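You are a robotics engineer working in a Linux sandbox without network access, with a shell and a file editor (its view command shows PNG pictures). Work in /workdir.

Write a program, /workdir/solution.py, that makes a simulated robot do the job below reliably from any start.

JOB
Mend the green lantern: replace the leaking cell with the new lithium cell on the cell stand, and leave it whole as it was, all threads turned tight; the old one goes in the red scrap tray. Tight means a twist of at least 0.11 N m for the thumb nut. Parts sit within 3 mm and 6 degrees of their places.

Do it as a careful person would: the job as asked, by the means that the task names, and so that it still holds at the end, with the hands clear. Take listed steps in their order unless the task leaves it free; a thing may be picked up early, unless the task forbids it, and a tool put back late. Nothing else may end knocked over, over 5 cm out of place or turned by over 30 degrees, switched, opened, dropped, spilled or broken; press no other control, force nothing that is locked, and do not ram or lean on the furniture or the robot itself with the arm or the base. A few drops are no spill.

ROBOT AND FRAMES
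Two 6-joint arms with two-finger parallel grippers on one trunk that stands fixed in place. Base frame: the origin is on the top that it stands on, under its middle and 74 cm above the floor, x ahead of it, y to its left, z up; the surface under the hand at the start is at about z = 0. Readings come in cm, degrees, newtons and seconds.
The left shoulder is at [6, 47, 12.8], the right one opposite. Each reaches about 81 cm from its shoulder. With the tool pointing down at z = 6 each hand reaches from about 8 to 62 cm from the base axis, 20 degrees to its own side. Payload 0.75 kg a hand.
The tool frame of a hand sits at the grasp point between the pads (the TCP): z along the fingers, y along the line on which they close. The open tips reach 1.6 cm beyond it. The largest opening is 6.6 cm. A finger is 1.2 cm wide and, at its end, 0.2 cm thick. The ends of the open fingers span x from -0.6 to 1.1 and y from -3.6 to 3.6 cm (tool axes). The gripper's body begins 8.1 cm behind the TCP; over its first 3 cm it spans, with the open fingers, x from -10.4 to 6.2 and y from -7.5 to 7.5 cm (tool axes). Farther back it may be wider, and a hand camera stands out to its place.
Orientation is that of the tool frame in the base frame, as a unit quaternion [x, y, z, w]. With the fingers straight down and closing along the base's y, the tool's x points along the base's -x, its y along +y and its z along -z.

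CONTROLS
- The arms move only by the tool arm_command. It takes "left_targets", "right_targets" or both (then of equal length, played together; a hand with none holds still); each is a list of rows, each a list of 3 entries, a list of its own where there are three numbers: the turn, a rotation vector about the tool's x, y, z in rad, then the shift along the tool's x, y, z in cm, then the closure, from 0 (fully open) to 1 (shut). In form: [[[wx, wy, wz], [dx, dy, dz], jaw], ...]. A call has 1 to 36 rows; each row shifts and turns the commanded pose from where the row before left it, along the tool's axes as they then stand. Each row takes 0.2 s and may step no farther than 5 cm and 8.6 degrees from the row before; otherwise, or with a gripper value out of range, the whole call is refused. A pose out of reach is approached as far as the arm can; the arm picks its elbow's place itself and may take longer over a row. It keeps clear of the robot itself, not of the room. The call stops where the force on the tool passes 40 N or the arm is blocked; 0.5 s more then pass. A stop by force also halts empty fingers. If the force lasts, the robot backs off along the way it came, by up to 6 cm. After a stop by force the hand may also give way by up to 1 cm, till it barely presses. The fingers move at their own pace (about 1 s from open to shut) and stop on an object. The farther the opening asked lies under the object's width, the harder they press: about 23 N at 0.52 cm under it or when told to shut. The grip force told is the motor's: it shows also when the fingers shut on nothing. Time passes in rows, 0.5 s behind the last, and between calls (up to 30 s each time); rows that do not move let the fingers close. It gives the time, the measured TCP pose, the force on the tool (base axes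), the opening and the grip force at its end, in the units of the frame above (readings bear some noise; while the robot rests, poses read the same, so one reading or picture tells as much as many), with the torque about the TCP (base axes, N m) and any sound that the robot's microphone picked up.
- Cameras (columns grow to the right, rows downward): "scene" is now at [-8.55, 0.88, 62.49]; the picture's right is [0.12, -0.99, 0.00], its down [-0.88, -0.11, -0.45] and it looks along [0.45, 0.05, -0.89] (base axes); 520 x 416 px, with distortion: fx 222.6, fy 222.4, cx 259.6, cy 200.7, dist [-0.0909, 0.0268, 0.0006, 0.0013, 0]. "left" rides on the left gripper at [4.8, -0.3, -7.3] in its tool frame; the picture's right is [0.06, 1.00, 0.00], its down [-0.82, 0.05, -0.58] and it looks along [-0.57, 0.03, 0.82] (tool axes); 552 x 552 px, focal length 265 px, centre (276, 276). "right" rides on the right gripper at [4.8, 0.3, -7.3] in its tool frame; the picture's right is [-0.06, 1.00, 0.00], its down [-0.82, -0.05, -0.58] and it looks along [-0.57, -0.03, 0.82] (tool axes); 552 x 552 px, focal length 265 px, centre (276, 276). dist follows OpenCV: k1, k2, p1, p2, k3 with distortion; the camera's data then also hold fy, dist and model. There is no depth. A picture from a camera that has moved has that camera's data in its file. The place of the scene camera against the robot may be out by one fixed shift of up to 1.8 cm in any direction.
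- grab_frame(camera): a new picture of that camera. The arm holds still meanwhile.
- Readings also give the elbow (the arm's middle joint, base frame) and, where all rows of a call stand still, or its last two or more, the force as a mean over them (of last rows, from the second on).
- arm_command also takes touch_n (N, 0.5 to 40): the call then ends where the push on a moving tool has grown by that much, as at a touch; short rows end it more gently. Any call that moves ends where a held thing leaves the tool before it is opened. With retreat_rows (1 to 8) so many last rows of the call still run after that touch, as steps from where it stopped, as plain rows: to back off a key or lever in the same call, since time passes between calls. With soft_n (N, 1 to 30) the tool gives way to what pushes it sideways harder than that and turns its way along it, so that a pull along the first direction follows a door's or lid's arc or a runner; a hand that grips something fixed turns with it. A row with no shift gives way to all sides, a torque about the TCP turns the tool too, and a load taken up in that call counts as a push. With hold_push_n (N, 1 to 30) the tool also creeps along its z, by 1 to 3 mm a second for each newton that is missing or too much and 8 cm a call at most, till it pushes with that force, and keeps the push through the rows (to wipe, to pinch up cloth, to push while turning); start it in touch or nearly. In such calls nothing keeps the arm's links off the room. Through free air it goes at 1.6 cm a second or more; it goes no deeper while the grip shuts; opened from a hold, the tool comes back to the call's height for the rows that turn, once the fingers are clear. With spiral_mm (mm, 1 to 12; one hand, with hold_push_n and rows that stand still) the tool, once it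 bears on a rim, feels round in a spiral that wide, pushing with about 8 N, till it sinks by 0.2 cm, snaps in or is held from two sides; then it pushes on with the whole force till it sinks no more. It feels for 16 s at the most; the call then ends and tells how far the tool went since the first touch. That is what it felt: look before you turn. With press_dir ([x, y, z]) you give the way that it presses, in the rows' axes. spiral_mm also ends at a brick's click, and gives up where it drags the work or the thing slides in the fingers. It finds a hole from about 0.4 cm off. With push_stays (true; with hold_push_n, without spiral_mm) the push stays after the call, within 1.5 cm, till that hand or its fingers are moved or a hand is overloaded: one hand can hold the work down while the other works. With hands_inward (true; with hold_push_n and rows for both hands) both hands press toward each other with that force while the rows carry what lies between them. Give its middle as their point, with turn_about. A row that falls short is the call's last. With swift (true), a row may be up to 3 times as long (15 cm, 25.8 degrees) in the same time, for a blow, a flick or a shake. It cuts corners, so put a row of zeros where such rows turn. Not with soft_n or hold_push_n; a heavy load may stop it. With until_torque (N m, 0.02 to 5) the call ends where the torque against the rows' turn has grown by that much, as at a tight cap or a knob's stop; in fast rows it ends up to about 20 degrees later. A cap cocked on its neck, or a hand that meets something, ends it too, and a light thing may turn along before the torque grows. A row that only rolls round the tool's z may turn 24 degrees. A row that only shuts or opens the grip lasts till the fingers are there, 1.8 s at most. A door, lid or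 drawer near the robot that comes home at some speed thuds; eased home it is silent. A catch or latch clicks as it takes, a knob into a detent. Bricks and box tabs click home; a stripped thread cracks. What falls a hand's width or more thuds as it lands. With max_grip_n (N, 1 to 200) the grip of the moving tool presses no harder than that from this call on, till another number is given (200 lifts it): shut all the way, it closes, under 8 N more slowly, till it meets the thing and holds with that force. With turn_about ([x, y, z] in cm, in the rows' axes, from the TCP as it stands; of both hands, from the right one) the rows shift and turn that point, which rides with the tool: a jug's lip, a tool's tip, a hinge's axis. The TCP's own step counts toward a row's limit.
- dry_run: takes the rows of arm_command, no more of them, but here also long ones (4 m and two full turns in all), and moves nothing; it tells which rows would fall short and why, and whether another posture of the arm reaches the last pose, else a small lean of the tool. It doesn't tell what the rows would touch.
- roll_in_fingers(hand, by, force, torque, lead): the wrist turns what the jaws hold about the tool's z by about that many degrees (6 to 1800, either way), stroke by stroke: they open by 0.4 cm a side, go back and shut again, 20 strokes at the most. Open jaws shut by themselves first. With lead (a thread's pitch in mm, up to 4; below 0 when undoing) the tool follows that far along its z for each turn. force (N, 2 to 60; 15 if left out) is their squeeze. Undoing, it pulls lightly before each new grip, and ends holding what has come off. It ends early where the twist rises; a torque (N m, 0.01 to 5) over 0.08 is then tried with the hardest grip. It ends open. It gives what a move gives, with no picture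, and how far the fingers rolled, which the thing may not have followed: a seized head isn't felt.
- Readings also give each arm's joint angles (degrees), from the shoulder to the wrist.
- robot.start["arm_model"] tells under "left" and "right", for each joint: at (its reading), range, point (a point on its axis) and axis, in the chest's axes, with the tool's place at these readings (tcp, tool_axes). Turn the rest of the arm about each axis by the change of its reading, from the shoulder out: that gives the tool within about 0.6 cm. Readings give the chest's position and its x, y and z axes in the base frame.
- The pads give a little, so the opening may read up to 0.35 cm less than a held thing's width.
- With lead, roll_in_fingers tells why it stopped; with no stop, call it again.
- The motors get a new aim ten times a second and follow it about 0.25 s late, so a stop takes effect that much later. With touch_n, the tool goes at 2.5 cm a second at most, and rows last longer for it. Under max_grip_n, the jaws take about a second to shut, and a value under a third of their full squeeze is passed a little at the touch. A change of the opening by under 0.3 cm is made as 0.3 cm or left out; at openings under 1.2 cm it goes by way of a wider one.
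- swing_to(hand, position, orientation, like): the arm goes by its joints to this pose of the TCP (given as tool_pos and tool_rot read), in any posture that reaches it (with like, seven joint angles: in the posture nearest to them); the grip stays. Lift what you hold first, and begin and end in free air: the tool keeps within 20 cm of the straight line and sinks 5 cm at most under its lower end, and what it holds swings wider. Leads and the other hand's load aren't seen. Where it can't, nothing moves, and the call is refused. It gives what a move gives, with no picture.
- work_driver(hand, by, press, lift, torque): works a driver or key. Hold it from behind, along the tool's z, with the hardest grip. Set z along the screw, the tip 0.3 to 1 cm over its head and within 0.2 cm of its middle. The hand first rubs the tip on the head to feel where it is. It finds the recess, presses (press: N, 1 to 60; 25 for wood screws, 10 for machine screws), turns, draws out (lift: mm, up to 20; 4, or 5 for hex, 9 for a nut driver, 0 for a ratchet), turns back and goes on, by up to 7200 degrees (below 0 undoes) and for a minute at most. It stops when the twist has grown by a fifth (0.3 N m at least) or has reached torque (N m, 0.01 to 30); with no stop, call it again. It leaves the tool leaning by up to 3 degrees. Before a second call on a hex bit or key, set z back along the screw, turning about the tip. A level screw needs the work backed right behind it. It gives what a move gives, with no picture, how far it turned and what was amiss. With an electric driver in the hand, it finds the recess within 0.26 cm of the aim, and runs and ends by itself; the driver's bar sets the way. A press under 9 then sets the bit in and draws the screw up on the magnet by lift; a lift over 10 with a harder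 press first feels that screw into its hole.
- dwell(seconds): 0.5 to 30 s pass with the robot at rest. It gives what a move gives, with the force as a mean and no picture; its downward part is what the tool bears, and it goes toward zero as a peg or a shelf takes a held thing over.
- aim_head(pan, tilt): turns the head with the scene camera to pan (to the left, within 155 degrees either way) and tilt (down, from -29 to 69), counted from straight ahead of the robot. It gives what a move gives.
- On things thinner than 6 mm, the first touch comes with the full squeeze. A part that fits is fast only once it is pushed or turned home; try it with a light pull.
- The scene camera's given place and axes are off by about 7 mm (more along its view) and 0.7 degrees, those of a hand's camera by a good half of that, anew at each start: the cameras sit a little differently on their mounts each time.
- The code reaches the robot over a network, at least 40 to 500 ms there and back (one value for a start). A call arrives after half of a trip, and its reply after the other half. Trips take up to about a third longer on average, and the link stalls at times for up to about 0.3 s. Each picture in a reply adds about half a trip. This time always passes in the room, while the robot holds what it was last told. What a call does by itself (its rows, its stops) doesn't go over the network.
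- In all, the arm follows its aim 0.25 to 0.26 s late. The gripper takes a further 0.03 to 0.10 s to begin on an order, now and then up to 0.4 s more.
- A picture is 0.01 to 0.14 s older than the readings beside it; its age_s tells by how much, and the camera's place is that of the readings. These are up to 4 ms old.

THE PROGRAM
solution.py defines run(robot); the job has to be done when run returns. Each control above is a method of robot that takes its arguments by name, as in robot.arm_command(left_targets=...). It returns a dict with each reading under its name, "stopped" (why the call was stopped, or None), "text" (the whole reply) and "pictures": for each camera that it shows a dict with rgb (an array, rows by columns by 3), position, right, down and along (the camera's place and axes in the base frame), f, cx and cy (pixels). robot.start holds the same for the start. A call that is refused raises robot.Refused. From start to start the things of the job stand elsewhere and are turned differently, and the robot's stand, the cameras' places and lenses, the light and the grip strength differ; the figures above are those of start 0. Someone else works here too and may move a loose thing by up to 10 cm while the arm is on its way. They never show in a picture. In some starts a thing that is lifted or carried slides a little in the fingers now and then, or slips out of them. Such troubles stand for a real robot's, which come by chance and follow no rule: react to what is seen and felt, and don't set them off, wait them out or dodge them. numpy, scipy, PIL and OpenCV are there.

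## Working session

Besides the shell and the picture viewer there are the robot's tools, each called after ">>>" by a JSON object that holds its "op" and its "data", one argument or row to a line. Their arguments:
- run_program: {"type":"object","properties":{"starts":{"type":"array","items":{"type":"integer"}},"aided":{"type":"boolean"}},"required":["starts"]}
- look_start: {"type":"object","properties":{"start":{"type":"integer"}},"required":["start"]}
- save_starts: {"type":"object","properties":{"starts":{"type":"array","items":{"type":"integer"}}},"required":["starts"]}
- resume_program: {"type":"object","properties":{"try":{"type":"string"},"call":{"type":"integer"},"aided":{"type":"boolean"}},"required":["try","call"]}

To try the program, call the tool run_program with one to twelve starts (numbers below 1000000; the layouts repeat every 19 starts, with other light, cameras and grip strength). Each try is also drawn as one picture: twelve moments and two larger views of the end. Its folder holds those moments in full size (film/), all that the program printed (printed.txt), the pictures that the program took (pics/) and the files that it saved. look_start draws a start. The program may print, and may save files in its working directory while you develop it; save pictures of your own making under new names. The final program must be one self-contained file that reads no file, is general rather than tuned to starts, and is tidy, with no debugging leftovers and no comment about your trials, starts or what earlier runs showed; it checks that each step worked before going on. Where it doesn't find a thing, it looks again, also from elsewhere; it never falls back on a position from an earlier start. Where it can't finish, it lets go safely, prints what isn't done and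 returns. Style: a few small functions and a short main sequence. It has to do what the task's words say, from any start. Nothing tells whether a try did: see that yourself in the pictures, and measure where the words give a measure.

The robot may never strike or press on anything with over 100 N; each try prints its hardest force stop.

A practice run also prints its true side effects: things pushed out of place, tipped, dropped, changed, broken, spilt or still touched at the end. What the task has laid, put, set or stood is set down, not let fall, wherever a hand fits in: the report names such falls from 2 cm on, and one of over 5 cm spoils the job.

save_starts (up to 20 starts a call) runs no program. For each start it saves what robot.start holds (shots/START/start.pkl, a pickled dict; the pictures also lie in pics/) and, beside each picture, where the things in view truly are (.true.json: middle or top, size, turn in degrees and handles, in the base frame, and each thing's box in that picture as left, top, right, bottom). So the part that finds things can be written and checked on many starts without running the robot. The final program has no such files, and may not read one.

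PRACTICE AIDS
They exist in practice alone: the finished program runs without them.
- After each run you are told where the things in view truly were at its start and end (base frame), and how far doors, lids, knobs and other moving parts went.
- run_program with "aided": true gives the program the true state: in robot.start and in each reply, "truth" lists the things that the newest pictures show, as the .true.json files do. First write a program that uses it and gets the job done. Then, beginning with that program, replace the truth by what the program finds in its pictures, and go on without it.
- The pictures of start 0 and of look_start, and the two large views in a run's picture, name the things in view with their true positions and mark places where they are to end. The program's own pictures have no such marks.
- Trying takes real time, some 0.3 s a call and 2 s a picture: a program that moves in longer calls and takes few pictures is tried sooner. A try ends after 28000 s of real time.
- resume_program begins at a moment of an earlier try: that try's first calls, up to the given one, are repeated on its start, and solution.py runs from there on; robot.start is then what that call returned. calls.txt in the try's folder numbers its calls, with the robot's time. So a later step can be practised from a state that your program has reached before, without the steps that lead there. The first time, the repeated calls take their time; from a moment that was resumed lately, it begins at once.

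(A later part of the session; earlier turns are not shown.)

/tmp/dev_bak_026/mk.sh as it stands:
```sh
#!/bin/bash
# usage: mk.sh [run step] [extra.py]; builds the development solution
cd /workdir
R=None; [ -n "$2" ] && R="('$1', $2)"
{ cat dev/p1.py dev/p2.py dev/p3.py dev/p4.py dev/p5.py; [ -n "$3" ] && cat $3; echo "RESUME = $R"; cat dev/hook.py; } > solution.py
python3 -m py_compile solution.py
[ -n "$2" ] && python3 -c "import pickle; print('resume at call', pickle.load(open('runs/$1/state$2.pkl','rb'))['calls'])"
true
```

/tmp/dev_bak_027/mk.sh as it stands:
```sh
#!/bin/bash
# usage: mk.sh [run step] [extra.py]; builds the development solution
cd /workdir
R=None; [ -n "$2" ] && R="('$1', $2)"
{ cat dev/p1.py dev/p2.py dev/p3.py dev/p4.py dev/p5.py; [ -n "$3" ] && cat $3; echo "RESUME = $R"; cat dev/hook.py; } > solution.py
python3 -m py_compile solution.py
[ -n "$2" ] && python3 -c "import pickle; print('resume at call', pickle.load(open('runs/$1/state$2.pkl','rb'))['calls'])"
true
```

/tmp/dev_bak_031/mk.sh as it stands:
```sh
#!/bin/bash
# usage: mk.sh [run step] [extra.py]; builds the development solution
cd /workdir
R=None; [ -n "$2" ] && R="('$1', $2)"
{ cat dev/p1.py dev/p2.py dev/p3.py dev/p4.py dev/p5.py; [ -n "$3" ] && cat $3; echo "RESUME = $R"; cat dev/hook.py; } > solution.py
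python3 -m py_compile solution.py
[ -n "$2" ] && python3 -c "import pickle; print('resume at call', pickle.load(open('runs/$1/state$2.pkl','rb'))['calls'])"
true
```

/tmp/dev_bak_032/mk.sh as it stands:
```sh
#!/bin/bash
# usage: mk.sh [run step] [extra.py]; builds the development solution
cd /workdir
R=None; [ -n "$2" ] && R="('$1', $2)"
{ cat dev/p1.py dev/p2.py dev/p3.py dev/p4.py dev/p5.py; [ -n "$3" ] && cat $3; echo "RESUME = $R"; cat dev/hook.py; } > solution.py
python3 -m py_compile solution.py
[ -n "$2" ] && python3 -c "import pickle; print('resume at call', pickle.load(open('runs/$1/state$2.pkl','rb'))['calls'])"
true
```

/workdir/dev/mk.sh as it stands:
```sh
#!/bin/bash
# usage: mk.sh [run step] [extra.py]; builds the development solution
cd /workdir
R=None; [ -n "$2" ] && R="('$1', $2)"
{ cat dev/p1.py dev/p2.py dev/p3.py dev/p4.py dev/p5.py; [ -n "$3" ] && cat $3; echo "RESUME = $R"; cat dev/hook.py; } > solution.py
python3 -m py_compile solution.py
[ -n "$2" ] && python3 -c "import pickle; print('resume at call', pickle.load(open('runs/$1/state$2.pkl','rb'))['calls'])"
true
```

```bash
cd /workdir && cat dev/p5.py
```

```text
# ---------------------------------------------------------------- handling

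SIDES = (0, 25, -25, 50, -50, 80, -80, 120, -120, 160, -160)
SLIDES, SWINGS = (0, -0.6, -0.3, 0.3, 0.6, 0.9, 1.2), (0, 4, -4, 9, -9, 15, -15)
PECKS = [(0, 0)] * 2 + [(r * np.cos(a), r * np.sin(a)) for r in (0.16, 0.3) for a in np.radians([0, 180, 60, 240, 120, 300])]


def gripping(thing, pose, yaw, pitch=0):
    return pointing(apply(pose, [0, 0, thing.grip]), yaw, pitch) @ frame(-PAD)


def least_pitch(arm, thing, places):
    """How far the hand has to lean outward to take a thing to some places, or None."""
    for pitch in (thing.pitch, 15, 30, 45):
        if all(arm.reaches(up(gripping(thing, frame(p), arm.bearing(p), pitch), 7)) for p in places):
            return pitch
    return None


def socket_yaws(bench, x):
    """Headings at which the rod passes between the fingers, behind a cell."""
    return heading(bench.lantern.pose) + (180 if x > 0 else 0) + np.array([0, 12, -12])


def choose_grasp(bench, arm, thing, pitch, yaw):
    bearing = arm.bearing(thing.place)
    if yaw is not None:
        yaws = [yaw]
    elif thing is bench.stack:
        yaws = [bearing + wrap(heading(thing.pose) - bearing, 180)]
    elif thing.seat and thing.seat[0]:
        yaws = socket_yaws(bench, thing.seat[0])
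    else:
        yaws = bearing + np.array(SIDES[:3] if pitch > thing.pitch or thing.seat else SIDES)
    tools = [gripping(thing, thing.pose, way, pitch) for way in yaws]
    tool = next(filter(arm.reaches, tools), None) if thing.seat else bench.roomiest(arm, thing, tools)
    if tool is None:
        raise Trouble(f'the {thing.name} is out of reach')
    return tool


def check_hold(bench, arm, swings=(0,), fresh=False):
    """Measures how the load sits in the fingers, where it may have slid or swung; gives the picture."""
    thing, view = arm.load, arm.look()
    shape, screen = (COVER, [drum(5.4, 3.4, 9.8)]) if thing is bench.stack else (bench.outline(thing), [])
    grip, tilt, fits = frame([0, 0, thing.grip]), 0.015 if thing.round else 0.004, {}
    for sunk, swing in product(SLIDES, swings):
        guess = up(arm.pose, -sunk) @ thing.held @ grip @ frame(axes=turn('y', swing))
        fits[sunk, swing] = view.find(shifted(shape, -thing.grip), [guess], [0.08, 0.06, 0.12, tilt, 2 * tilt, 0.01],
                                      [(screen, guess @ inv(grip))] + bench.others(thing), 6, 1)
    if max(fit.quality for fit in fits.values()) < GOOD_FIT + 0.1 and swings != SWINGS:
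        return check_hold(bench, arm, SWINGS)
    sunk, swing = max(fits, key=lambda c: fits[c].quality - (0.06 if thing.round else 0.15) * bool(c[0]) - 0.15 * bool(c[1]))
    seen, quality = inv(arm.pose) @ fits[sunk, swing].pose, fits[sunk, swing].quality
    arm.slipped |= thing.loose and quality < GOOD_FIT + 0.1
    arm.require_hold()
    swung = swing or (not shape[0].glossy and lean(inv(thing.held) @ seen) > 2)
    if (fresh or sunk or swung) and quality > GOOD_FIT - 0.1:
        thing.held = frame(seen[:3, 3], (seen if swung else thing.held)[:3, :3]) @ inv(grip)
    return view


def bring(arm, pose):
    """The tool pose that puts the load at a pose."""
    return pose @ inv(arm.load.held)


def load_height(arm):
    return (arm.pose @ arm.load.held)[2, 3]


def pick(bench, arm, thing, pitch=None, yaw=None):
    """Takes a thing and lifts it a little."""
    pitch = pitch or thing.pitch
    arm.grip(WIDEST)
    bench.locate(arm, thing)
    headroom = up(np.eye(4), max(s.z1 for s in bench.outline(thing)) - thing.grip + 2)
    arm.travel(arm.within_reach(headroom @ choose_grasp(bench, arm, thing, pitch, yaw)))
    arm.grip(thing.opening)
    was = thing.pose
    if not bench.measure(arm.look(), thing) or apart(was, thing.pose) > 1:
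        raise Trouble(f'the {thing.name} has moved')
    tool = choose_grasp(bench, arm, thing, pitch, yaw)
    arm.travel(arm.within_reach(headroom @ tool))
    arm.settle(arm.within_reach(headroom @ tool), 0.15)
    arm.settle(tool, 0.12, 3.0)
    arm.grip(0)
    if abs(arm.opening - thing.width) > 0.5:
        raise Trouble(f'the fingers have missed the {thing.name}')
    held = inv(arm.pose) @ (upright(thing.place, heading(tool)) if thing.round else thing.pose)
    thing.held = frame([0, -apply(held, [0, 0, thing.grip])[1], 0]) @ held
    arm.load, arm.load_width, thing.berth, thing.seat = thing, arm.opening, thing.seat, None
    arm.move(up(tool, 2), 2.0)
    view = check_hold(bench, arm, fresh=True)
    if thing is bench.nut and thing.berth and lifts_lantern(bench, view, arm.pose[2, 3] - tool[2, 3]):
        arm.move(tool, 2.0, free=False)
        release(bench, arm, thing.berth)
        raise Trouble(f'the {thing.name} does not come off')


def lifts_lantern(bench, view, rise):
    lantern = bench.lantern
    standing, lifted = (view.find(bench.outline(lantern), [up(lantern.pose, z)], [0.1, 0.1, 0.1, 0.002, 0.002, 0.02],
                                  bench.others(lantern), 4, 1).quality for z in (0, rise))
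    return lifted > max(standing + 0.1, GOOD_FIT)


def lift_clear(bench, arm):
    """Takes the load straight up, or a cell out of its socket and away from the rod."""
    cell = arm.load.pitch and apart(arm.pose, bench.lantern.pose) < 4
    arm.hoist(up(arm.pose, max(0.0, (SOCKET_TOP + 3 if arm.load.pitch else CLEAR_Z) - load_height(arm))))
    if cell:
        arm.move(clear_of_rod(bench, arm, arm.pose))
    if arm.load.loose:
        check_hold(bench, arm)


def lower(arm, pose, beyond=1.0):
    """Lowers the load step by step until it bears on something; gives its height over a pose."""
    height = load_height(arm) - pose[2, 3]
    for aim in np.linspace(height, -beyond, int(2 + (height + beyond) / 0.5))[1:]:
        arm.move(up(bring(arm, pose), aim), 2.0, free=False)
        before, height = height, load_height(arm) - pose[2, 3]
        if height - aim > 0.45 and before - height < 0.15:
            break
    return height


def slide_down(arm, pose, beyond):
    if lower(arm, pose, beyond) > 0.75:
        raise Trouble(f'the {arm.load.name} sticks')


def release(bench, arm, seat=None):
    """Lets go of the load and draws the fingers up off it."""
    thing, tool = arm.load, arm.pose
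    arm.move(tool, 2.0, free=False)
    bench.unload(arm, seat)
    arm.grip(thing.opening)
    arm.move(arm.within_reach(up(tool, max(s.z1 for s in bench.outline(thing)) - thing.grip + 2.5)), 4.0)


def set_down(bench, arm, place):
    """Stands the load on the table or in the tray."""
    thing = arm.load
    yaws = arm.bearing(place) + np.array(SIDES[:5]) - heading(inv(thing.held))
    tool = bench.roomiest(arm, thing, [bring(arm, upright(place, yaw)) for yaw in yaws])
    if tool is None:
        raise Trouble(f'the place for the {thing.name} is out of reach')
    pose = tool @ thing.held
    arm.travel(up(tool, 2))
    check_hold(bench, arm)
    arm.settle(up(bring(arm, pose), 1), 0.2)
    lower(arm, pose)
    release(bench, arm)
    if not bench.measure(arm.look(), thing):
        raise Trouble(f'the {thing.name} does not stand where it was put')


def peck(bench, arm, pose, entry):
    """Tries the load on an opening that it meets at some height over a pose, until it goes in."""
    depth, tall = min(1.2, entry + 0.3), arm.load.round and arm.load.top > 2
    for k, shift in enumerate(PECKS):
        check_hold(bench, arm, SWINGS if k and tall else (0,))
        aim = frame([0, 0, entry]) @ pose @ frame([*shift, 0])
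        arm.settle(up(bring(arm, aim), 0.6), 0.07)
        if lower(arm, aim, depth) < -min(entry, depth) / 2:
            return
        arm.move(up(bring(arm, aim), 0.8), 3.0, free=False)
    raise Trouble(f'the {arm.load.name} does not go in')


def clear_of_rod(bench, arm, tool):
    """A tool pose over a socket, moved out to where the load can rise past the rod."""
    outward = ((tool @ arm.load.held)[:3, 3] - bench.lantern.place) * [1, 1, 0]
    return arm.within_reach(frame(2 * outward) @ tool)


def insert(bench, arm, seat, entries):
    """Threads the load onto the rod or into a socket, past the heights over its seat at which it has to enter."""
    thing, lantern = arm.load, bench.lantern
    if thing.round:
        yaws = (socket_yaws(bench, seat[0]) if seat[0] else np.array([arm.bearing(lantern.place)])) - heading(inv(thing.held))
    else:
        yaws = heading(lantern.pose) + np.array([0, 180])
    poses = [upright(apply(lantern.pose, [seat[0], 0, seat[1]]), yaw) for yaw in yaws]
    pose = next((p for p in poses if arm.reaches(bring(arm, p))), poses[0])
    arm.travel(arm.within_reach(up(bring(arm, pose), CLEAR_Z - seat[1]) @ frame([-thing.shape[0].hx, 0, 0])))
    fit = bench.fit(check_hold(bench, arm), lantern, lantern.pose)
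    if fit.quality < GOOD_FIT - 0.1 or apart(fit.pose, lantern.pose) > 0.5:
        raise Trouble('the lantern has moved')
    near, thing.berth = up(bring(arm, pose), entries[0] + 3), seat
    arm.travel(clear_of_rod(bench, arm, near))
    arm.move(near)
    arm.settle(up(bring(arm, pose), entries[0] + 1.2), 0.2)
    for entry in entries:
        slide_down(arm, up(pose, entry + 0.8), 0.0)
        peck(bench, arm, pose, entry)
    slide_down(arm, pose, 0.6)


def seat_part(bench, thing, seat, *entries):
    """Puts a part in its seat on the lantern, unless it is there, and looks whether it is home."""
    arm = bench.arm
    if not thing.seat or thing.proud > 0.3:
        bench.pinpoint(arm, [seat[0], 0, SOCKET_TOP if seat[0] else ROD_TOP])
        pick(bench, arm, thing)
        lift_clear(bench, arm)
        insert(bench, arm, seat, entries)
        release(bench, arm, seat)
    bench.locate(arm, thing)
    if thing.proud > 0.3:
        raise Trouble(f'the {thing.name} is not home')


def move_lantern(bench, goal):
    """Carries the whole lantern by its hood, just above the table."""
    arm, lantern = bench.arm, bench.lantern
    pitch = least_pitch(arm, lantern, [lantern.place, goal[:3, 3]])
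    if pitch is None:
        raise Trouble('the lantern is out of reach')
    far = max(lantern.pose, goal, key=lambda pose: arm.span(pose[:3, 3]))
    pick(bench, arm, lantern, pitch, arm.bearing(far[:3, 3]) + wrap(heading(lantern.pose) - heading(far)))
    arm.move(up(bring(arm, goal), 1.5), 4.0)
    check_hold(bench, arm)
    arm.settle(up(bring(arm, goal), 1), 0.3)
    lower(arm, goal)
    release(bench, arm)
    bench.locate(arm, lantern)


@contextmanager
def nut_in_hand(bench, way):
    """Holds the nut for one stroke, and afterwards notes how far along the thread it has come."""
    arm, nut = bench.arm, bench.nut
    tool = pointing(nut.place + [0, 0, nut.grip + PAD[2]], arm.bearing(nut.place))
    tool = arm.rolled_to(tool, -165 * way)
    arm.travel(up(tool, 0.3 if apart(arm.pose, tool) < 0.6 else 3))
    arm.settle(tool, 0.15)
    arm.grip(0)
    if abs(arm.opening - nut.width) > 0.5:
        raise Trouble('the fingers have missed the thumb nut')
    start, yaw = arm.q[5], heading(bench.lantern.pose)
    yield arm
    turned = np.degrees(arm.q[5] - start) * arm.roll_sign
    arm.grip(nut.opening)
    arm.move(up(arm.pose, 0.6), 3.0)
    arm.roll(-turned)
    if not bench.measure(arm.look(), nut):
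        bench.locate(arm, nut)
    turned += wrap(heading(bench.lantern.pose) - yaw, 180)
    nut.seat = (0, nut.seat[1] - PITCH * turned / 360)


def spin_nut(bench, gap):
    """Runs the nut to a height on its thread; tells whether it ran freely."""
    for _ in range(15):
        degrees = (nut_gap(bench) - gap) / PITCH * 360
        if abs(degrees) < 25:
            return True
        with nut_in_hand(bench, np.sign(degrees)) as arm:
            arm.roll(0, hold_push_n=7)
            arm.roll(np.clip(degrees, -330, 330), hold_push_n=7, **({'until_torque': 0.18} if degrees > 0 else {}))
            bound = arm.stopped
        if bound:
            return False
    raise Trouble('the thumb nut does not turn')


def nut_gap(bench):
    return bench.nut.seat[1] - NUT_SEAT


# ---------------------------------------------------------------- the steps

def find_things(bench):
    """find the lantern, the new cell and the tray"""
    bench.survey()
    for thing in (bench.lantern, bench.new, bench.tray):
        pose = bench.spot(bench.overview, thing)
        bench.search(thing) if pose is None else bench.note(thing, pose, sure=False)
    bench.arm = bench.nearest_arm(bench.lantern.place)
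    rough = bench.lantern.place
    bench.calibrate(bench.arm, bench.lantern)
    if norm(bench.lantern.place - rough) < 4:
        bench.scene_shift += bench.lantern.place - rough
        for thing in (bench.new, bench.tray):
            thing.pose = frame(bench.lantern.place - rough) @ thing.pose
    bench.home = bench.lantern.pose


def draw_lantern_near(bench):
    """bring the lantern within easy reach"""
    arm, lantern = bench.arm, bench.lantern
    bench.locate(arm, lantern)
    if arm.span(lantern.place) > WORK_SPAN or norm(lantern.place) < 14:
        move_lantern(bench, upright(bench.free_place(lantern, lantern.place, [(arm, WORK_SPAN - 2)]), heading(lantern.pose)))
        bench.calibrate(arm, lantern)


def shelf(bench, thing):
    arm, lantern = bench.arm, bench.lantern
    return bench.free_place(thing, lantern.place + 15 * unit(arm.pivots[0] - lantern.place), [(arm, WORK_SPAN)])


def put_aside(bench, thing, place=None):
    place = shelf(bench, thing) if place is None else place
    pick(bench, bench.arm, thing)
    lift_clear(bench, bench.arm)
    set_down(bench, bench.arm, place)


def take_off_nut(bench):
    """take off the thumb nut"""
    arm, nut = bench.arm, bench.nut
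    if not nut.seat:
        return bench.locate(arm, nut)
    place = shelf(bench, nut)
    bench.locate(arm, nut)
    arm.grip(nut.opening)
    spin_nut(bench, THREAD + 0.09)
    nut.seat = (0, NUT_SEAT + THREAD)
    put_aside(bench, nut, place)


def take_off_cover(bench):
    """lift off the cover with all that stands on it"""
    put_aside(bench, bench.stack) if bench.stack.seat else bench.locate(bench.arm, bench.stack)


def tell_cells_apart(bench):
    """find the leaking cell"""
    arm, rust = bench.arm, {}
    arm.grip(WIDEST)
    bench.locate(arm, bench.lantern)
    for side in (90, -90):
        yaw = heading(bench.lantern.pose) + side
        tool = pointing(bench.lantern.place + [0, 0, 19], yaw)
        if arm.reaches(tool):
            arm.travel(tool)
            view = arm.look()
            if bench.measure(view, bench.lantern):
                for x in (SOCKET_X, -SOCKET_X):
                    top = apply(bench.lantern.pose, [(x + a, b, CELL_SEAT + z) for _, a, b, z in ring('', 0.65, 6.47, 16)])
                    r, _, b = view.sample(view.tone, view.pixels(top)).T
                    rust[x] = np.median(r - b)
                break
    if not rust or np.ptp(list(rust.values())) < 0.15:
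        raise Trouble('neither cell looks leaky')
    bench.old.seat, bench.kept.seat = (max(rust, key=rust.get), CELL_SEAT), (min(rust, key=rust.get), CELL_SEAT)
    bench.note(bench.lantern, bench.lantern.pose)


def ready(bench, arm):
    """Gets an arm to work with, the other out of its way."""
    for other in bench.arms:
        if other is not arm:
            other.stow()
    if not arm.sightings:
        bench.calibrate(arm, min(bench.lantern, bench.tray, key=lambda thing: arm.span(thing.place)))
    return arm


def tray_place(bench, arm):
    """The point of the tray's floor nearest to an arm that is still well inside."""
    inside = apply(inv(bench.tray.pose), arm.pivots[0]).clip([-3, -1, 0], [3, 1, 0])
    return np.r_[apply(bench.tray.pose, inside)[:2], TRAY_FLOOR]


def scrap_old_cell(bench):
    """put the leaking cell in the tray"""
    arm, old, tray = bench.arm, bench.old, bench.tray
    if np.all(abs(apply(inv(tray.pose), old.place)[:2]) < (5, 3)):
        return
    if old.seat and least_pitch(arm, old, [tray.place]) != old.pitch:
        helper = bench.nearest_arm(tray.place)
        put_aside(bench, old, bench.free_place(old, tray.place, [(arm, 52), (helper, 62)]))
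    if not old.seat:
        arm = ready(bench, bench.nearest_arm(tray.place))
    bench.locate(arm, tray)
    pick(bench, arm, old, least_pitch(arm, old, [old.place, tray_place(bench, arm)]))
    lift_clear(bench, arm)
    bench.locate(arm, tray)
    set_down(bench, arm, tray_place(bench, arm))


def fetch_new_cell(bench):
    """bring the new cell within easy reach"""
    arm, new = bench.arm, bench.new
    if least_pitch(arm, new, [new.place]) != new.pitch:
        helper = ready(bench, bench.nearest_arm(new.place))
        place = bench.free_place(new, new.place, [(arm, 50), (helper, 62)])
        pick(bench, helper, new, least_pitch(helper, new, [new.place, place]))
        set_down(bench, helper, place)


def fit_new_cell(bench):
    """put the new cell in the lantern"""
    if not bench.new.seat:
        fetch_new_cell(bench)
    ready(bench, bench.arm)
    seat_part(bench, bench.new, (-bench.kept.seat[0], CELL_SEAT), SOCKET_TOP - CELL_SEAT)


def strip_cover(bench):
    """Takes the parts off a cover that has had a fall, as their holes no longer line up."""
    for part in (bench.hood, bench.globe, bench.tower, bench.disc):
        if part not in bench.things:
            bench.locate(bench.arm, bench.stack)
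            bench.detach(part)
        if part.place[2] > 2:
            put_aside(bench, part)


def fit_cover(bench):
    """put the cover back with all that stands on it"""
    if bench.shaken and not bench.stack.seat:
        strip_cover(bench)
    seat_part(bench, bench.stack, (0, COVER_SEAT), 7.9, SOCKET_TOP - COVER_SEAT)


def fit_loose_parts(bench):
    """put back what has come off the cover"""
    for part, *entries in ((bench.disc, 7.6), (bench.tower, 6.6), (bench.globe, 1.0), (bench.hood, 3.2, 0.6)):
        if part in bench.things and (not part.seat or part.proud > 0.3):
            seat_part(bench, part, (0, COVER_SEAT + part.rest), *entries)


def fit_nut(bench):
    """put the thumb nut on the rod"""
    seat_part(bench, bench.nut, (0, NUT_SEAT + THREAD), ROD_TOP - NUT_SEAT - THREAD)


def tighten_nut(bench):
    """turn the thumb nut tight"""
    bench.locate(bench.arm, bench.nut)
    bench.arm.grip(bench.nut.opening)
    if not spin_nut(bench, 0.01) and nut_gap(bench) > 0.1:
        raise Trouble('the thumb nut binds')
    for _ in range(2):
        with nut_in_hand(bench, 1) as arm:
            twists = []
            while len(twists) < 60 and min(twists[-2:], default=0) < 0.22:
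                arm.roll(5, hold_push_n=10)
                twists.append(arm.torque[2])
        if min(twists[-2:]) >= 0.22:
            return
    raise Trouble('the thumb nut does not get tight')


def put_lantern_back(bench):
    """stand the lantern where it was"""
    lantern = bench.lantern
    if apart(lantern.pose, bench.home) > 2.5 or abs(wrap(heading(lantern.pose) - heading(bench.home))) > 15:
        move_lantern(bench, bench.home)


STEPS = [find_things, draw_lantern_near, take_off_nut, take_off_cover, tell_cells_apart, scrap_old_cell,
         fit_new_cell, fit_cover, fit_loose_parts, fit_nut, tighten_nut, put_lantern_back]


def lay_aside(bench, arm):
    lift_clear(bench, arm)
    set_down(bench, arm, bench.free_place(arm.load, arm.pose[:3, 3], [(arm, WORK_SPAN)]))


def draw_back(arm):
    arm.grip(max(arm.opening, arm.load_width) + 1.5)
    arm.move(arm.within_reach(up(arm.pose, max(0.0, arm.clear_height - arm.pose[2, 3]))), 4.0)


def account_for(bench, arm):
    """Finds out where a load that has slipped has gone. Of the stack, the hood or the globe stays in the fingers."""
    thing, at, hood = arm.load, arm.pose @ arm.load.held, bench.hood
    over_seat = thing.berth and apart(at, bench.lantern.pose @ frame([thing.berth[0], 0, 0])) < 1
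    bench.unload(arm, thing.berth if over_seat else None)
    if thing.loose and hood not in bench.things and arm.opening > arm.load_width - 0.25:
        bench.detach(hood)
        arm.load, arm.load_width, hood.held = hood, arm.opening, thing.held @ frame([0, 0, thing.grip + 0.4])
        lay_aside(bench, arm)
    elif thing.loose and arm.opening > 4:
        arm.move(up(arm.pose, -1.5), 2.0, free=False)
    draw_back(arm)
    if over_seat:
        arm.travel(arm.within_reach(pointing([*at[:2, 3], arm.clear_height], arm.bearing(at[:3, 3]))))
        if not (bench.measure(arm.look(), thing) or bench.measure(arm.look(), thing)):
            thing.seat = None
            bench.note(thing, upright(at[:3, 3] * [1, 1, 0]))
    bench.shaken |= thing.loose and not thing.seat


def free_hands(bench):
    """Stands down what the hands hold, and takes them up."""
    for arm in bench.arms:
        if arm.load:
            with suppress(Trouble):
                check_hold(bench, arm)
            account_for(bench, arm) if arm.slipped else lay_aside(bench, arm)
        draw_back(arm)


def clear_hands(bench):
    """take the hands away"""
    free_hands(bench)
    for arm in bench.arms:
        arm.stow()


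def attempt(bench, step, tries=4):
    for k in range(tries):
        try:
            if k:
                free_hands(bench)
            step(bench)
            return True
        except (Trouble, bench.robot.Refused) as trouble:
            print(f'Trying to {step.__doc__}: {trouble}.')
    return False


def run(robot):
    bench, steps = Bench(robot), list(STEPS)
    while steps and attempt(bench, steps[0]):
        steps.pop(0)
    if not attempt(bench, clear_hands):
        steps.append(clear_hands)
    print('Not done: ' + '; '.join(step.__doc__ for step in steps) + '.' if steps else 'The lantern is mended.')
```

```bash
cd /workdir && cat dev/hook.py dev/x_drop.py dev/t32.py dev/sum.py dev/lg.sh dev/parts.py; ls runs | tail -30
```

```text
# ======== development harness ========
import pickle, json, os, sys, time, traceback
np.set_printoptions(suppress=True, linewidth=220, precision=2)
class DEV: calls = 0; pics = []; truth = {}; reply = None; clock = 0
def say(*a): print(f'{DEV.calls:4d}', *[np.round(x, 2) if isinstance(x, (np.ndarray, float, np.floating)) else x for x in a], file=open('log.txt', 'a'))
class Proxy:
    def __init__(s, r): s.r = r; s.start = r.start; s.Refused = r.Refused
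    def __getattr__(s, name):
        def call(**kw):
            DEV.calls += 1; r = getattr(s.r, name)(**kw)
            if 'truth' in r and name == 'grab_frame': DEV.truth = r['truth']
            extra = [l for l in r['text'].split('\n') if l.strip() and l != r.get('stopped') and not l.startswith(('left_', 'right_', 'clock', 'chest', 'head', 'left joints', 'right joints', 'stops so far'))]
            if name != 'grab_frame':
                DEV.reply = r; DEV.clock = r.get('clock')
                if extra or r.get('stopped'): say('   !!', name, r.get('stopped'), *extra)
            else: DEV.pic = r['pictures'][kw['camera']]
            return r
        return call
NAMES = {'lantern': 'lantern base', 'cover': 'cell cover', 'new cell': 'lithium cell', 'sound cell': 'lithium cell', 'tray': 'scrap tray', 'hood': 'lantern hood', 'globe': 'lantern globe'}
def true_of(thing):
    c = [t for t in DEV.truth if t['name'] == NAMES.get(thing.name, thing.name) and 'centre' in t]
    if not c or thing.pose is None: return ''
    t = min(c, key=lambda t: norm(np.array(t['centre'][:2]) - thing.place[:2]))
    return f"true {t['centre'][:2]} z{t['foot_top_z'][0]} yaw {t['yaw']} tilt {t['tilt']}"
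def wrap_(cls, name, after):
    g = globals(); f = getattr(cls, name) if cls else g[name]
    def w(*a, **k):
        out = f(*a, **k); after(out, *a, **k); return out
    setattr(cls, name, w) if cls else g.__setitem__(name, w)
def _move(out, s, T, speed=12, free=True):
    A = s.pose; say(' ', s.side[0], 'move' if free else 'PUSH', T[:3, 3], 'err', A[:3, 3] - T[:3, 3], np.degrees(twist(inv(T) @ A)[3:]).round(1), 'F', DEV.reply[s.side + '_ft_force'], 'w', s.opening)
wrap_(Arm, 'move', _move)
wrap_(Arm, 'grip', lambda o, s, w: say(' ', s.side[0], 'grip', w, '->', s.opening, DEV.reply[s.side + '_grasp_force'], s.pose[:3, 3]))
wrap_(Arm, 'roll', lambda o, s, d, *a, **k: say(' ', s.side[0], 'roll', d, k, 'q7', np.degrees(s.q[5]), s.pose[:3, 3], 'F', DEV.reply[s.side + '_ft_force'], 'T', s.torque, s.opening))
def _look(v, s, mask=True):
    v.n = len(DEV.pics); DEV.pics.append(dict(rgb=cv2.imencode('.png', v.rgb)[1], f=v.f, pose=v.pose, tool=s.pose, opening=s.opening, side=s.side, call=DEV.calls, truth=DEV.truth, fits=[], load=s.load and s.load.name, held=s.load and s.load.held, clear=np.packbits(v.clear)))
wrap_(Arm, 'look', _look)
def _find(fit, v, shape, guesses, sigma, others=(), *a, **k):
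    if hasattr(v, 'n'): DEV.pics[v.n]['fits'].append(dict(shape=[tuple(s) for s in shape], pose=fit.pose, quality=fit.quality, guesses=guesses, sigma=sigma, others=[([tuple(s) for s in sh], p) for sh, p in others]))
    if sigma[1] != 0.06: say('    fit #%s' % getattr(v, 'n', ''), 'n%d' % len(shape), 'wide' if len(guesses) > 1 or sigma[0] > 1 else '', 'q', fit.quality, fit.pose[:3, 3], 'd', fit.pose[:3, 3] - guesses[0][:3, 3], 'yaw', heading(fit.pose), 'lean', lean(fit.pose))
wrap_(View, 'find', _find)
wrap_(View, 'spot', lambda o, *a: say('    spot', o[0], float(o[1])))
wrap_(Bench, 'measure', lambda o, s, v, t: say('  measure', t.name, o, t.place, heading(t.pose), t.seat and np.array(t.seat), 'proud', t.proud, true_of(t)))
wrap_(Bench, 'pinpoint', lambda o, s, a, p: say('  pinpoint', s.lantern.place, heading(s.lantern.pose), true_of(s.lantern)))
wrap_(Bench, 'calibrate', lambda o, s, a, t: say('  calibrated', a.side, np.degrees(a.errors[:12]), t.place, heading(t.pose), true_of(t)))
wrap_(Bench, 'free_place', lambda o, s, t, *a: say('  free place', t.name, o))
wrap_(None, 'check_hold', lambda o, b, a, *r, **k: say('  hold', a.load.name, apply(a.load.held, [0, 0, a.load.grip]), 'axis', np.degrees(a.load.held[:2, 2]), true_of(a.load), 'est', (a.pose @ a.load.held @ frame([0, 0, a.load.shape[0].z1 / 2]))[:3, 3], 'z', load_height(a), 'w', a.opening))
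_Trouble_init = Trouble.__init__
def _ti(s, *a): _Trouble_init(s, *a); say('TROUBLE', *a)
Trouble.__init__ = _ti
def dump(b, k):
    allt = b.things[:7] + [b.tower, b.hood, b.globe, b.disc]
    ix = lambda t: None if t is None else allt.index(t)
    arms = [{**{n: v for n, v in vars(a).items() if n != 'robot'}, 'load': ix(a.load)} for a in b.arms]
    things = [{n: v for n, v in vars(t).items() if n not in ('shape', 'marks')} for t in allt]
    rest = {n: v for n, v in vars(b).items() if isinstance(v, (np.ndarray, float, int, bool))}
    pickle.dump(dict(arms=arms, things=things, rest=rest, loose=[ix(t) for t in b.things[7:]], arm=b.arms.index(b.arm) if b.arm else None, calls=DEV.calls), open(f'state{k}.pkl', 'wb'))
def restore(b, path):
    st = pickle.load(open(path, 'rb')); DEV.calls = st['calls']
    allt = b.things + [b.tower, b.hood, b.globe, b.disc]; b.stack.pose = np.eye(4)
    for k in st.get('loose', []): b.detach(allt[k])
    for a, d in zip(b.arms, st['arms']): vars(a).update(d); a.load = None if d['load'] is None else allt[d['load']]
    for t, d in zip(allt, st['things']): vars(t).update({n: v for n, v in d.items() if n not in ('grip', 'width', 'opening', 'rest')})
    vars(b).update(st['rest']); b.arm = b.arms[st['arm']]
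def _step(k, f):
    def w(b):
        dump(b, k) if not os.path.exists(f'state{k}.pkl') else None
        DEV.step = f.__name__; say(f'=== step {k} {f.__name__} clock {DEV.clock}'); return f(b)
    w.__doc__, w.__name__ = f.__doc__, f.__name__
    return w
STEPS[:] = [_step(k, f) for k, f in enumerate(STEPS)]
if RESUME:
    STEPS[:] = STEPS[RESUME[1]:]
    wrap_(Bench, '__init__', lambda o, b, r: restore(b, f'/workdir/runs/{RESUME[0]}/state{RESUME[1]}.pkl'))
_run = globals().get('run')
def run(robot):
    t0 = time.process_time()
    try:
        if _run: _run(Proxy(robot))
        else:
            b = Bench(Proxy(robot))
            for f in STEPS: f(b)
    except Exception:
        say('CRASH', traceback.format_exc()); print(traceback.format_exc()[-300:])
    finally:
        say('END cpu', time.process_time() - t0, 'pics', len(DEV.pics)); pickle.dump(DEV.pics, open('pics.pkl', 'wb'))
# injects one drop: DROP = (thing name, step function name, load height, rising?)
def _inject(table):
    state = dict(done=False)
    move = Arm.move
    def moved(s, T, speed=12.0, free=True):
        z0 = s.pose[2, 3]
        move(s, T, speed, free)
        key = round(float(s.robot.start['left_tool_pos'][0]) * 100 + float(s.robot.start['right_tool_pos'][1]) * 100) % len(table)
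        name, step, height, rising = table[key]
        if not state['done'] and s.load and s.load.name == name and DEV.step == step and (s.pose[2, 3] > z0 + 0.3 if rising else s.pose[2, 3] < z0 - 0.3):
            if (load_height(s) > height) == rising:
                state['done'] = True
                say('INJECT', name, step, load_height(s)); print('inject', name, step, round(load_height(s), 1), rising)
                for jaw in (1 - (s.load.width + 0.12) / 6.6, 1 - (s.load.width + 0.12) / 6.6, 1.0):
                    s.read(s.robot.arm_command(**{f'{s.side}_targets': [[[0, 0, 0], [0, 0, 0], jaw]]}))
                s.require_hold()
    Arm.move = moved
_inject([('cover', 'fit_cover', 3, True), ('cover', 'fit_cover', 9, True), ('cover', 'fit_cover', 14, True),
         ('cover', 'take_off_cover', 12, False), ('cover', 'take_off_cover', 5, False), ('cover', 'take_off_cover', 11, True), ('cover', 'take_off_cover', 8, True)])
import sys, glob, json, collections; sys.argv=['x']
exec(open('dev/view.py').read().split("if __name__")[0]); exec(open('dev/p4.py').read().split('class Thing')[0])
M={'reflector disc':DISC_MARKS,'lantern globe':GLOBE_MARKS,'diode tower':TOWER_MARKS,'lantern hood':HOOD_MARKS,'cell cover':COVER_MARKS}
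R=np.random.default_rng(0); S=collections.defaultdict(list)
for d in sorted(glob.glob('runs/034_start*')):
    P=load(d.split('/')[-1]); hist=[(p['call'],{t['name']:t for t in p['truth']}) for p in P]
    views=[('hand',mkview(p),{t['name']:t for t in p['truth']}) for p in P[80::4] if p['tool'][2,3]>17 and not p['load']]
    for f in glob.glob(d+'/pics/*scene.png'):
        j=json.load(open(f[:-3]+'json')); j['rgb']=cv2.imread(f)[...,::-1].copy(); tj=f[:-3]+'true.json'
        n=int(f.split('/')[-1].split('_')[0]); call=n-sum(1 for c,_ in hist if c<n*0.88)*0  
        v=View(j,frame(j['position'],np.transpose([j['right'],j['down'],j['along']])))
        if d.endswith('60') and n>790: views.append(('scene',v,{'reflector disc':dict(centre=[26.9,42.7],foot_top_z=[0]),'diode tower':dict(centre=[34.5,30.6],foot_top_z=[0]),'lantern globe':dict(centre=[32.7,8.1],foot_top_z=[0]),'lantern hood':dict(centre=[10.2,11.8],foot_top_z=[0])}))
    for kind,v,T in views:
        for n,m in M.items():
            if n not in T or T[n]['foot_top_z'][0]>0.1: continue
            c=np.r_[T[n]['centre'][:2],0]; px=v.pixels(c+[0,0,2])
            if not (60<px[0]<490 and 60<px[1]<490 and v.sample(v.clear,px)): continue
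            a=R.uniform(0,6.3); doubt=0.02*(distances(c+8*np.array([np.cos(a),np.sin(a),0]))-11).clip(0)+1.0*(distances(0)<10)+(distances(np.array([6,47,0]))<14)+(distances(np.array([6,-47,0]))<14)
            doubt+=0.25*np.any([distances(np.r_[t['centre'][:2],0])<3 for k,t in T.items() if k!=n and (k in M or k in('thumb nut','lantern base')) and norm(np.array(t['centre'][:2])-c[:2])>2],axis=0)
            pl,sc=v.spot(m,doubt); S[n,kind].append((norm(pl-c),sc))
for k,v in sorted(S.items()):
    v=np.array(v); ok=(v[:,0]<3.5)&(v[:,1]>0.7); print(k,len(v),'found',ok.sum(),'wrong',((v[:,0]>=3.5)&(v[:,1]>0.7)).sum(),'median score',np.median(v[:,1]).round(2))
"""usage: sum.py prefix: one line a run, from the last truth that the program saw"""
import sys, glob, re, pickle, numpy as np
for d in sorted(sum((glob.glob(f'/workdir/runs/{p}_start*') for p in sys.argv[1:]), []), key=lambda d: int(d.split('start')[1])):
    L = open(d + '/log.txt').read().split('\n'); step = None; notes = []
    for l in L:
        if '=== step' in l: step = l.split()[3]
        if 'TROUBLE' in l or 'CRASH' in l or '!!' in l: notes.append(f'[{step}@{l.split()[0]}] ' + ' '.join(l.split()[1:]).replace('TROUBLE ', '')[:70])
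    print(d.split('/')[-1], L[-2].split()[0], *notes, sep=' | ')
#!/bin/bash
# usage: lg.sh run nth-trouble lines-before [lines-after]
f=/workdir/runs/$1/log.txt; n=$(grep -n "TROUBLE\|CRASH" $f | sed -n "${2}p" | cut -d: -f1)
sed -n "$((n-$3)),$((n+${4:-0}))p" $f | cut -c1-200 | sed 's/  */ /g'
import pickle, sys, numpy as np
for run in sys.argv[1:]:
    P=pickle.load(open(f'/workdir/runs/{run}/pics.pkl','rb')); last=None; print(run)
    for i,p in enumerate(P):
        T={t['name']:t for t in p['truth']}
        if 'cell cover' not in T: continue
        c=np.array(T['cell cover']['centre']); row=[]
        for n in ('reflector disc','diode tower','lantern globe','lantern hood'):
            row.append((np.array(T[n]['centre'])-c).round(1).tolist()+[T[n]['tilt']] if n in T else None)
        key=[None if r is None else (round(np.hypot(*r[:2])/0.25), round(r[2]*2)) if np.hypot(*r[:2])<4 else 'far' for r in row]
        if last is None or any(a!=b and a is not None and b is not None for a,b in zip(key,last)): print(' ',i,p['call'],c,T['cell cover']['tilt'],*row)
        last=[k if k is not None else (last[j] if last else None) for j,k in enumerate(key)]
031_start47
031_start48
031_start49
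031_start50
031_start51
031_start52
031_start53
031_start54
031_start55
031_start56
032_start45
032_start47
032_start49
032_start53
032_start55
032_start56
033_start57
033_start58
033_start59
033_start60
033_start61
033_start62
034_start57
034_start59
034_start60
034_start61
034_start62
034_start63
034_start64
034_start65
```

```bash
cd /workdir && cp -r dev /tmp/dev_bak_035 && dev/mk.sh && grep -c inject solution.py
```

```text
0
```

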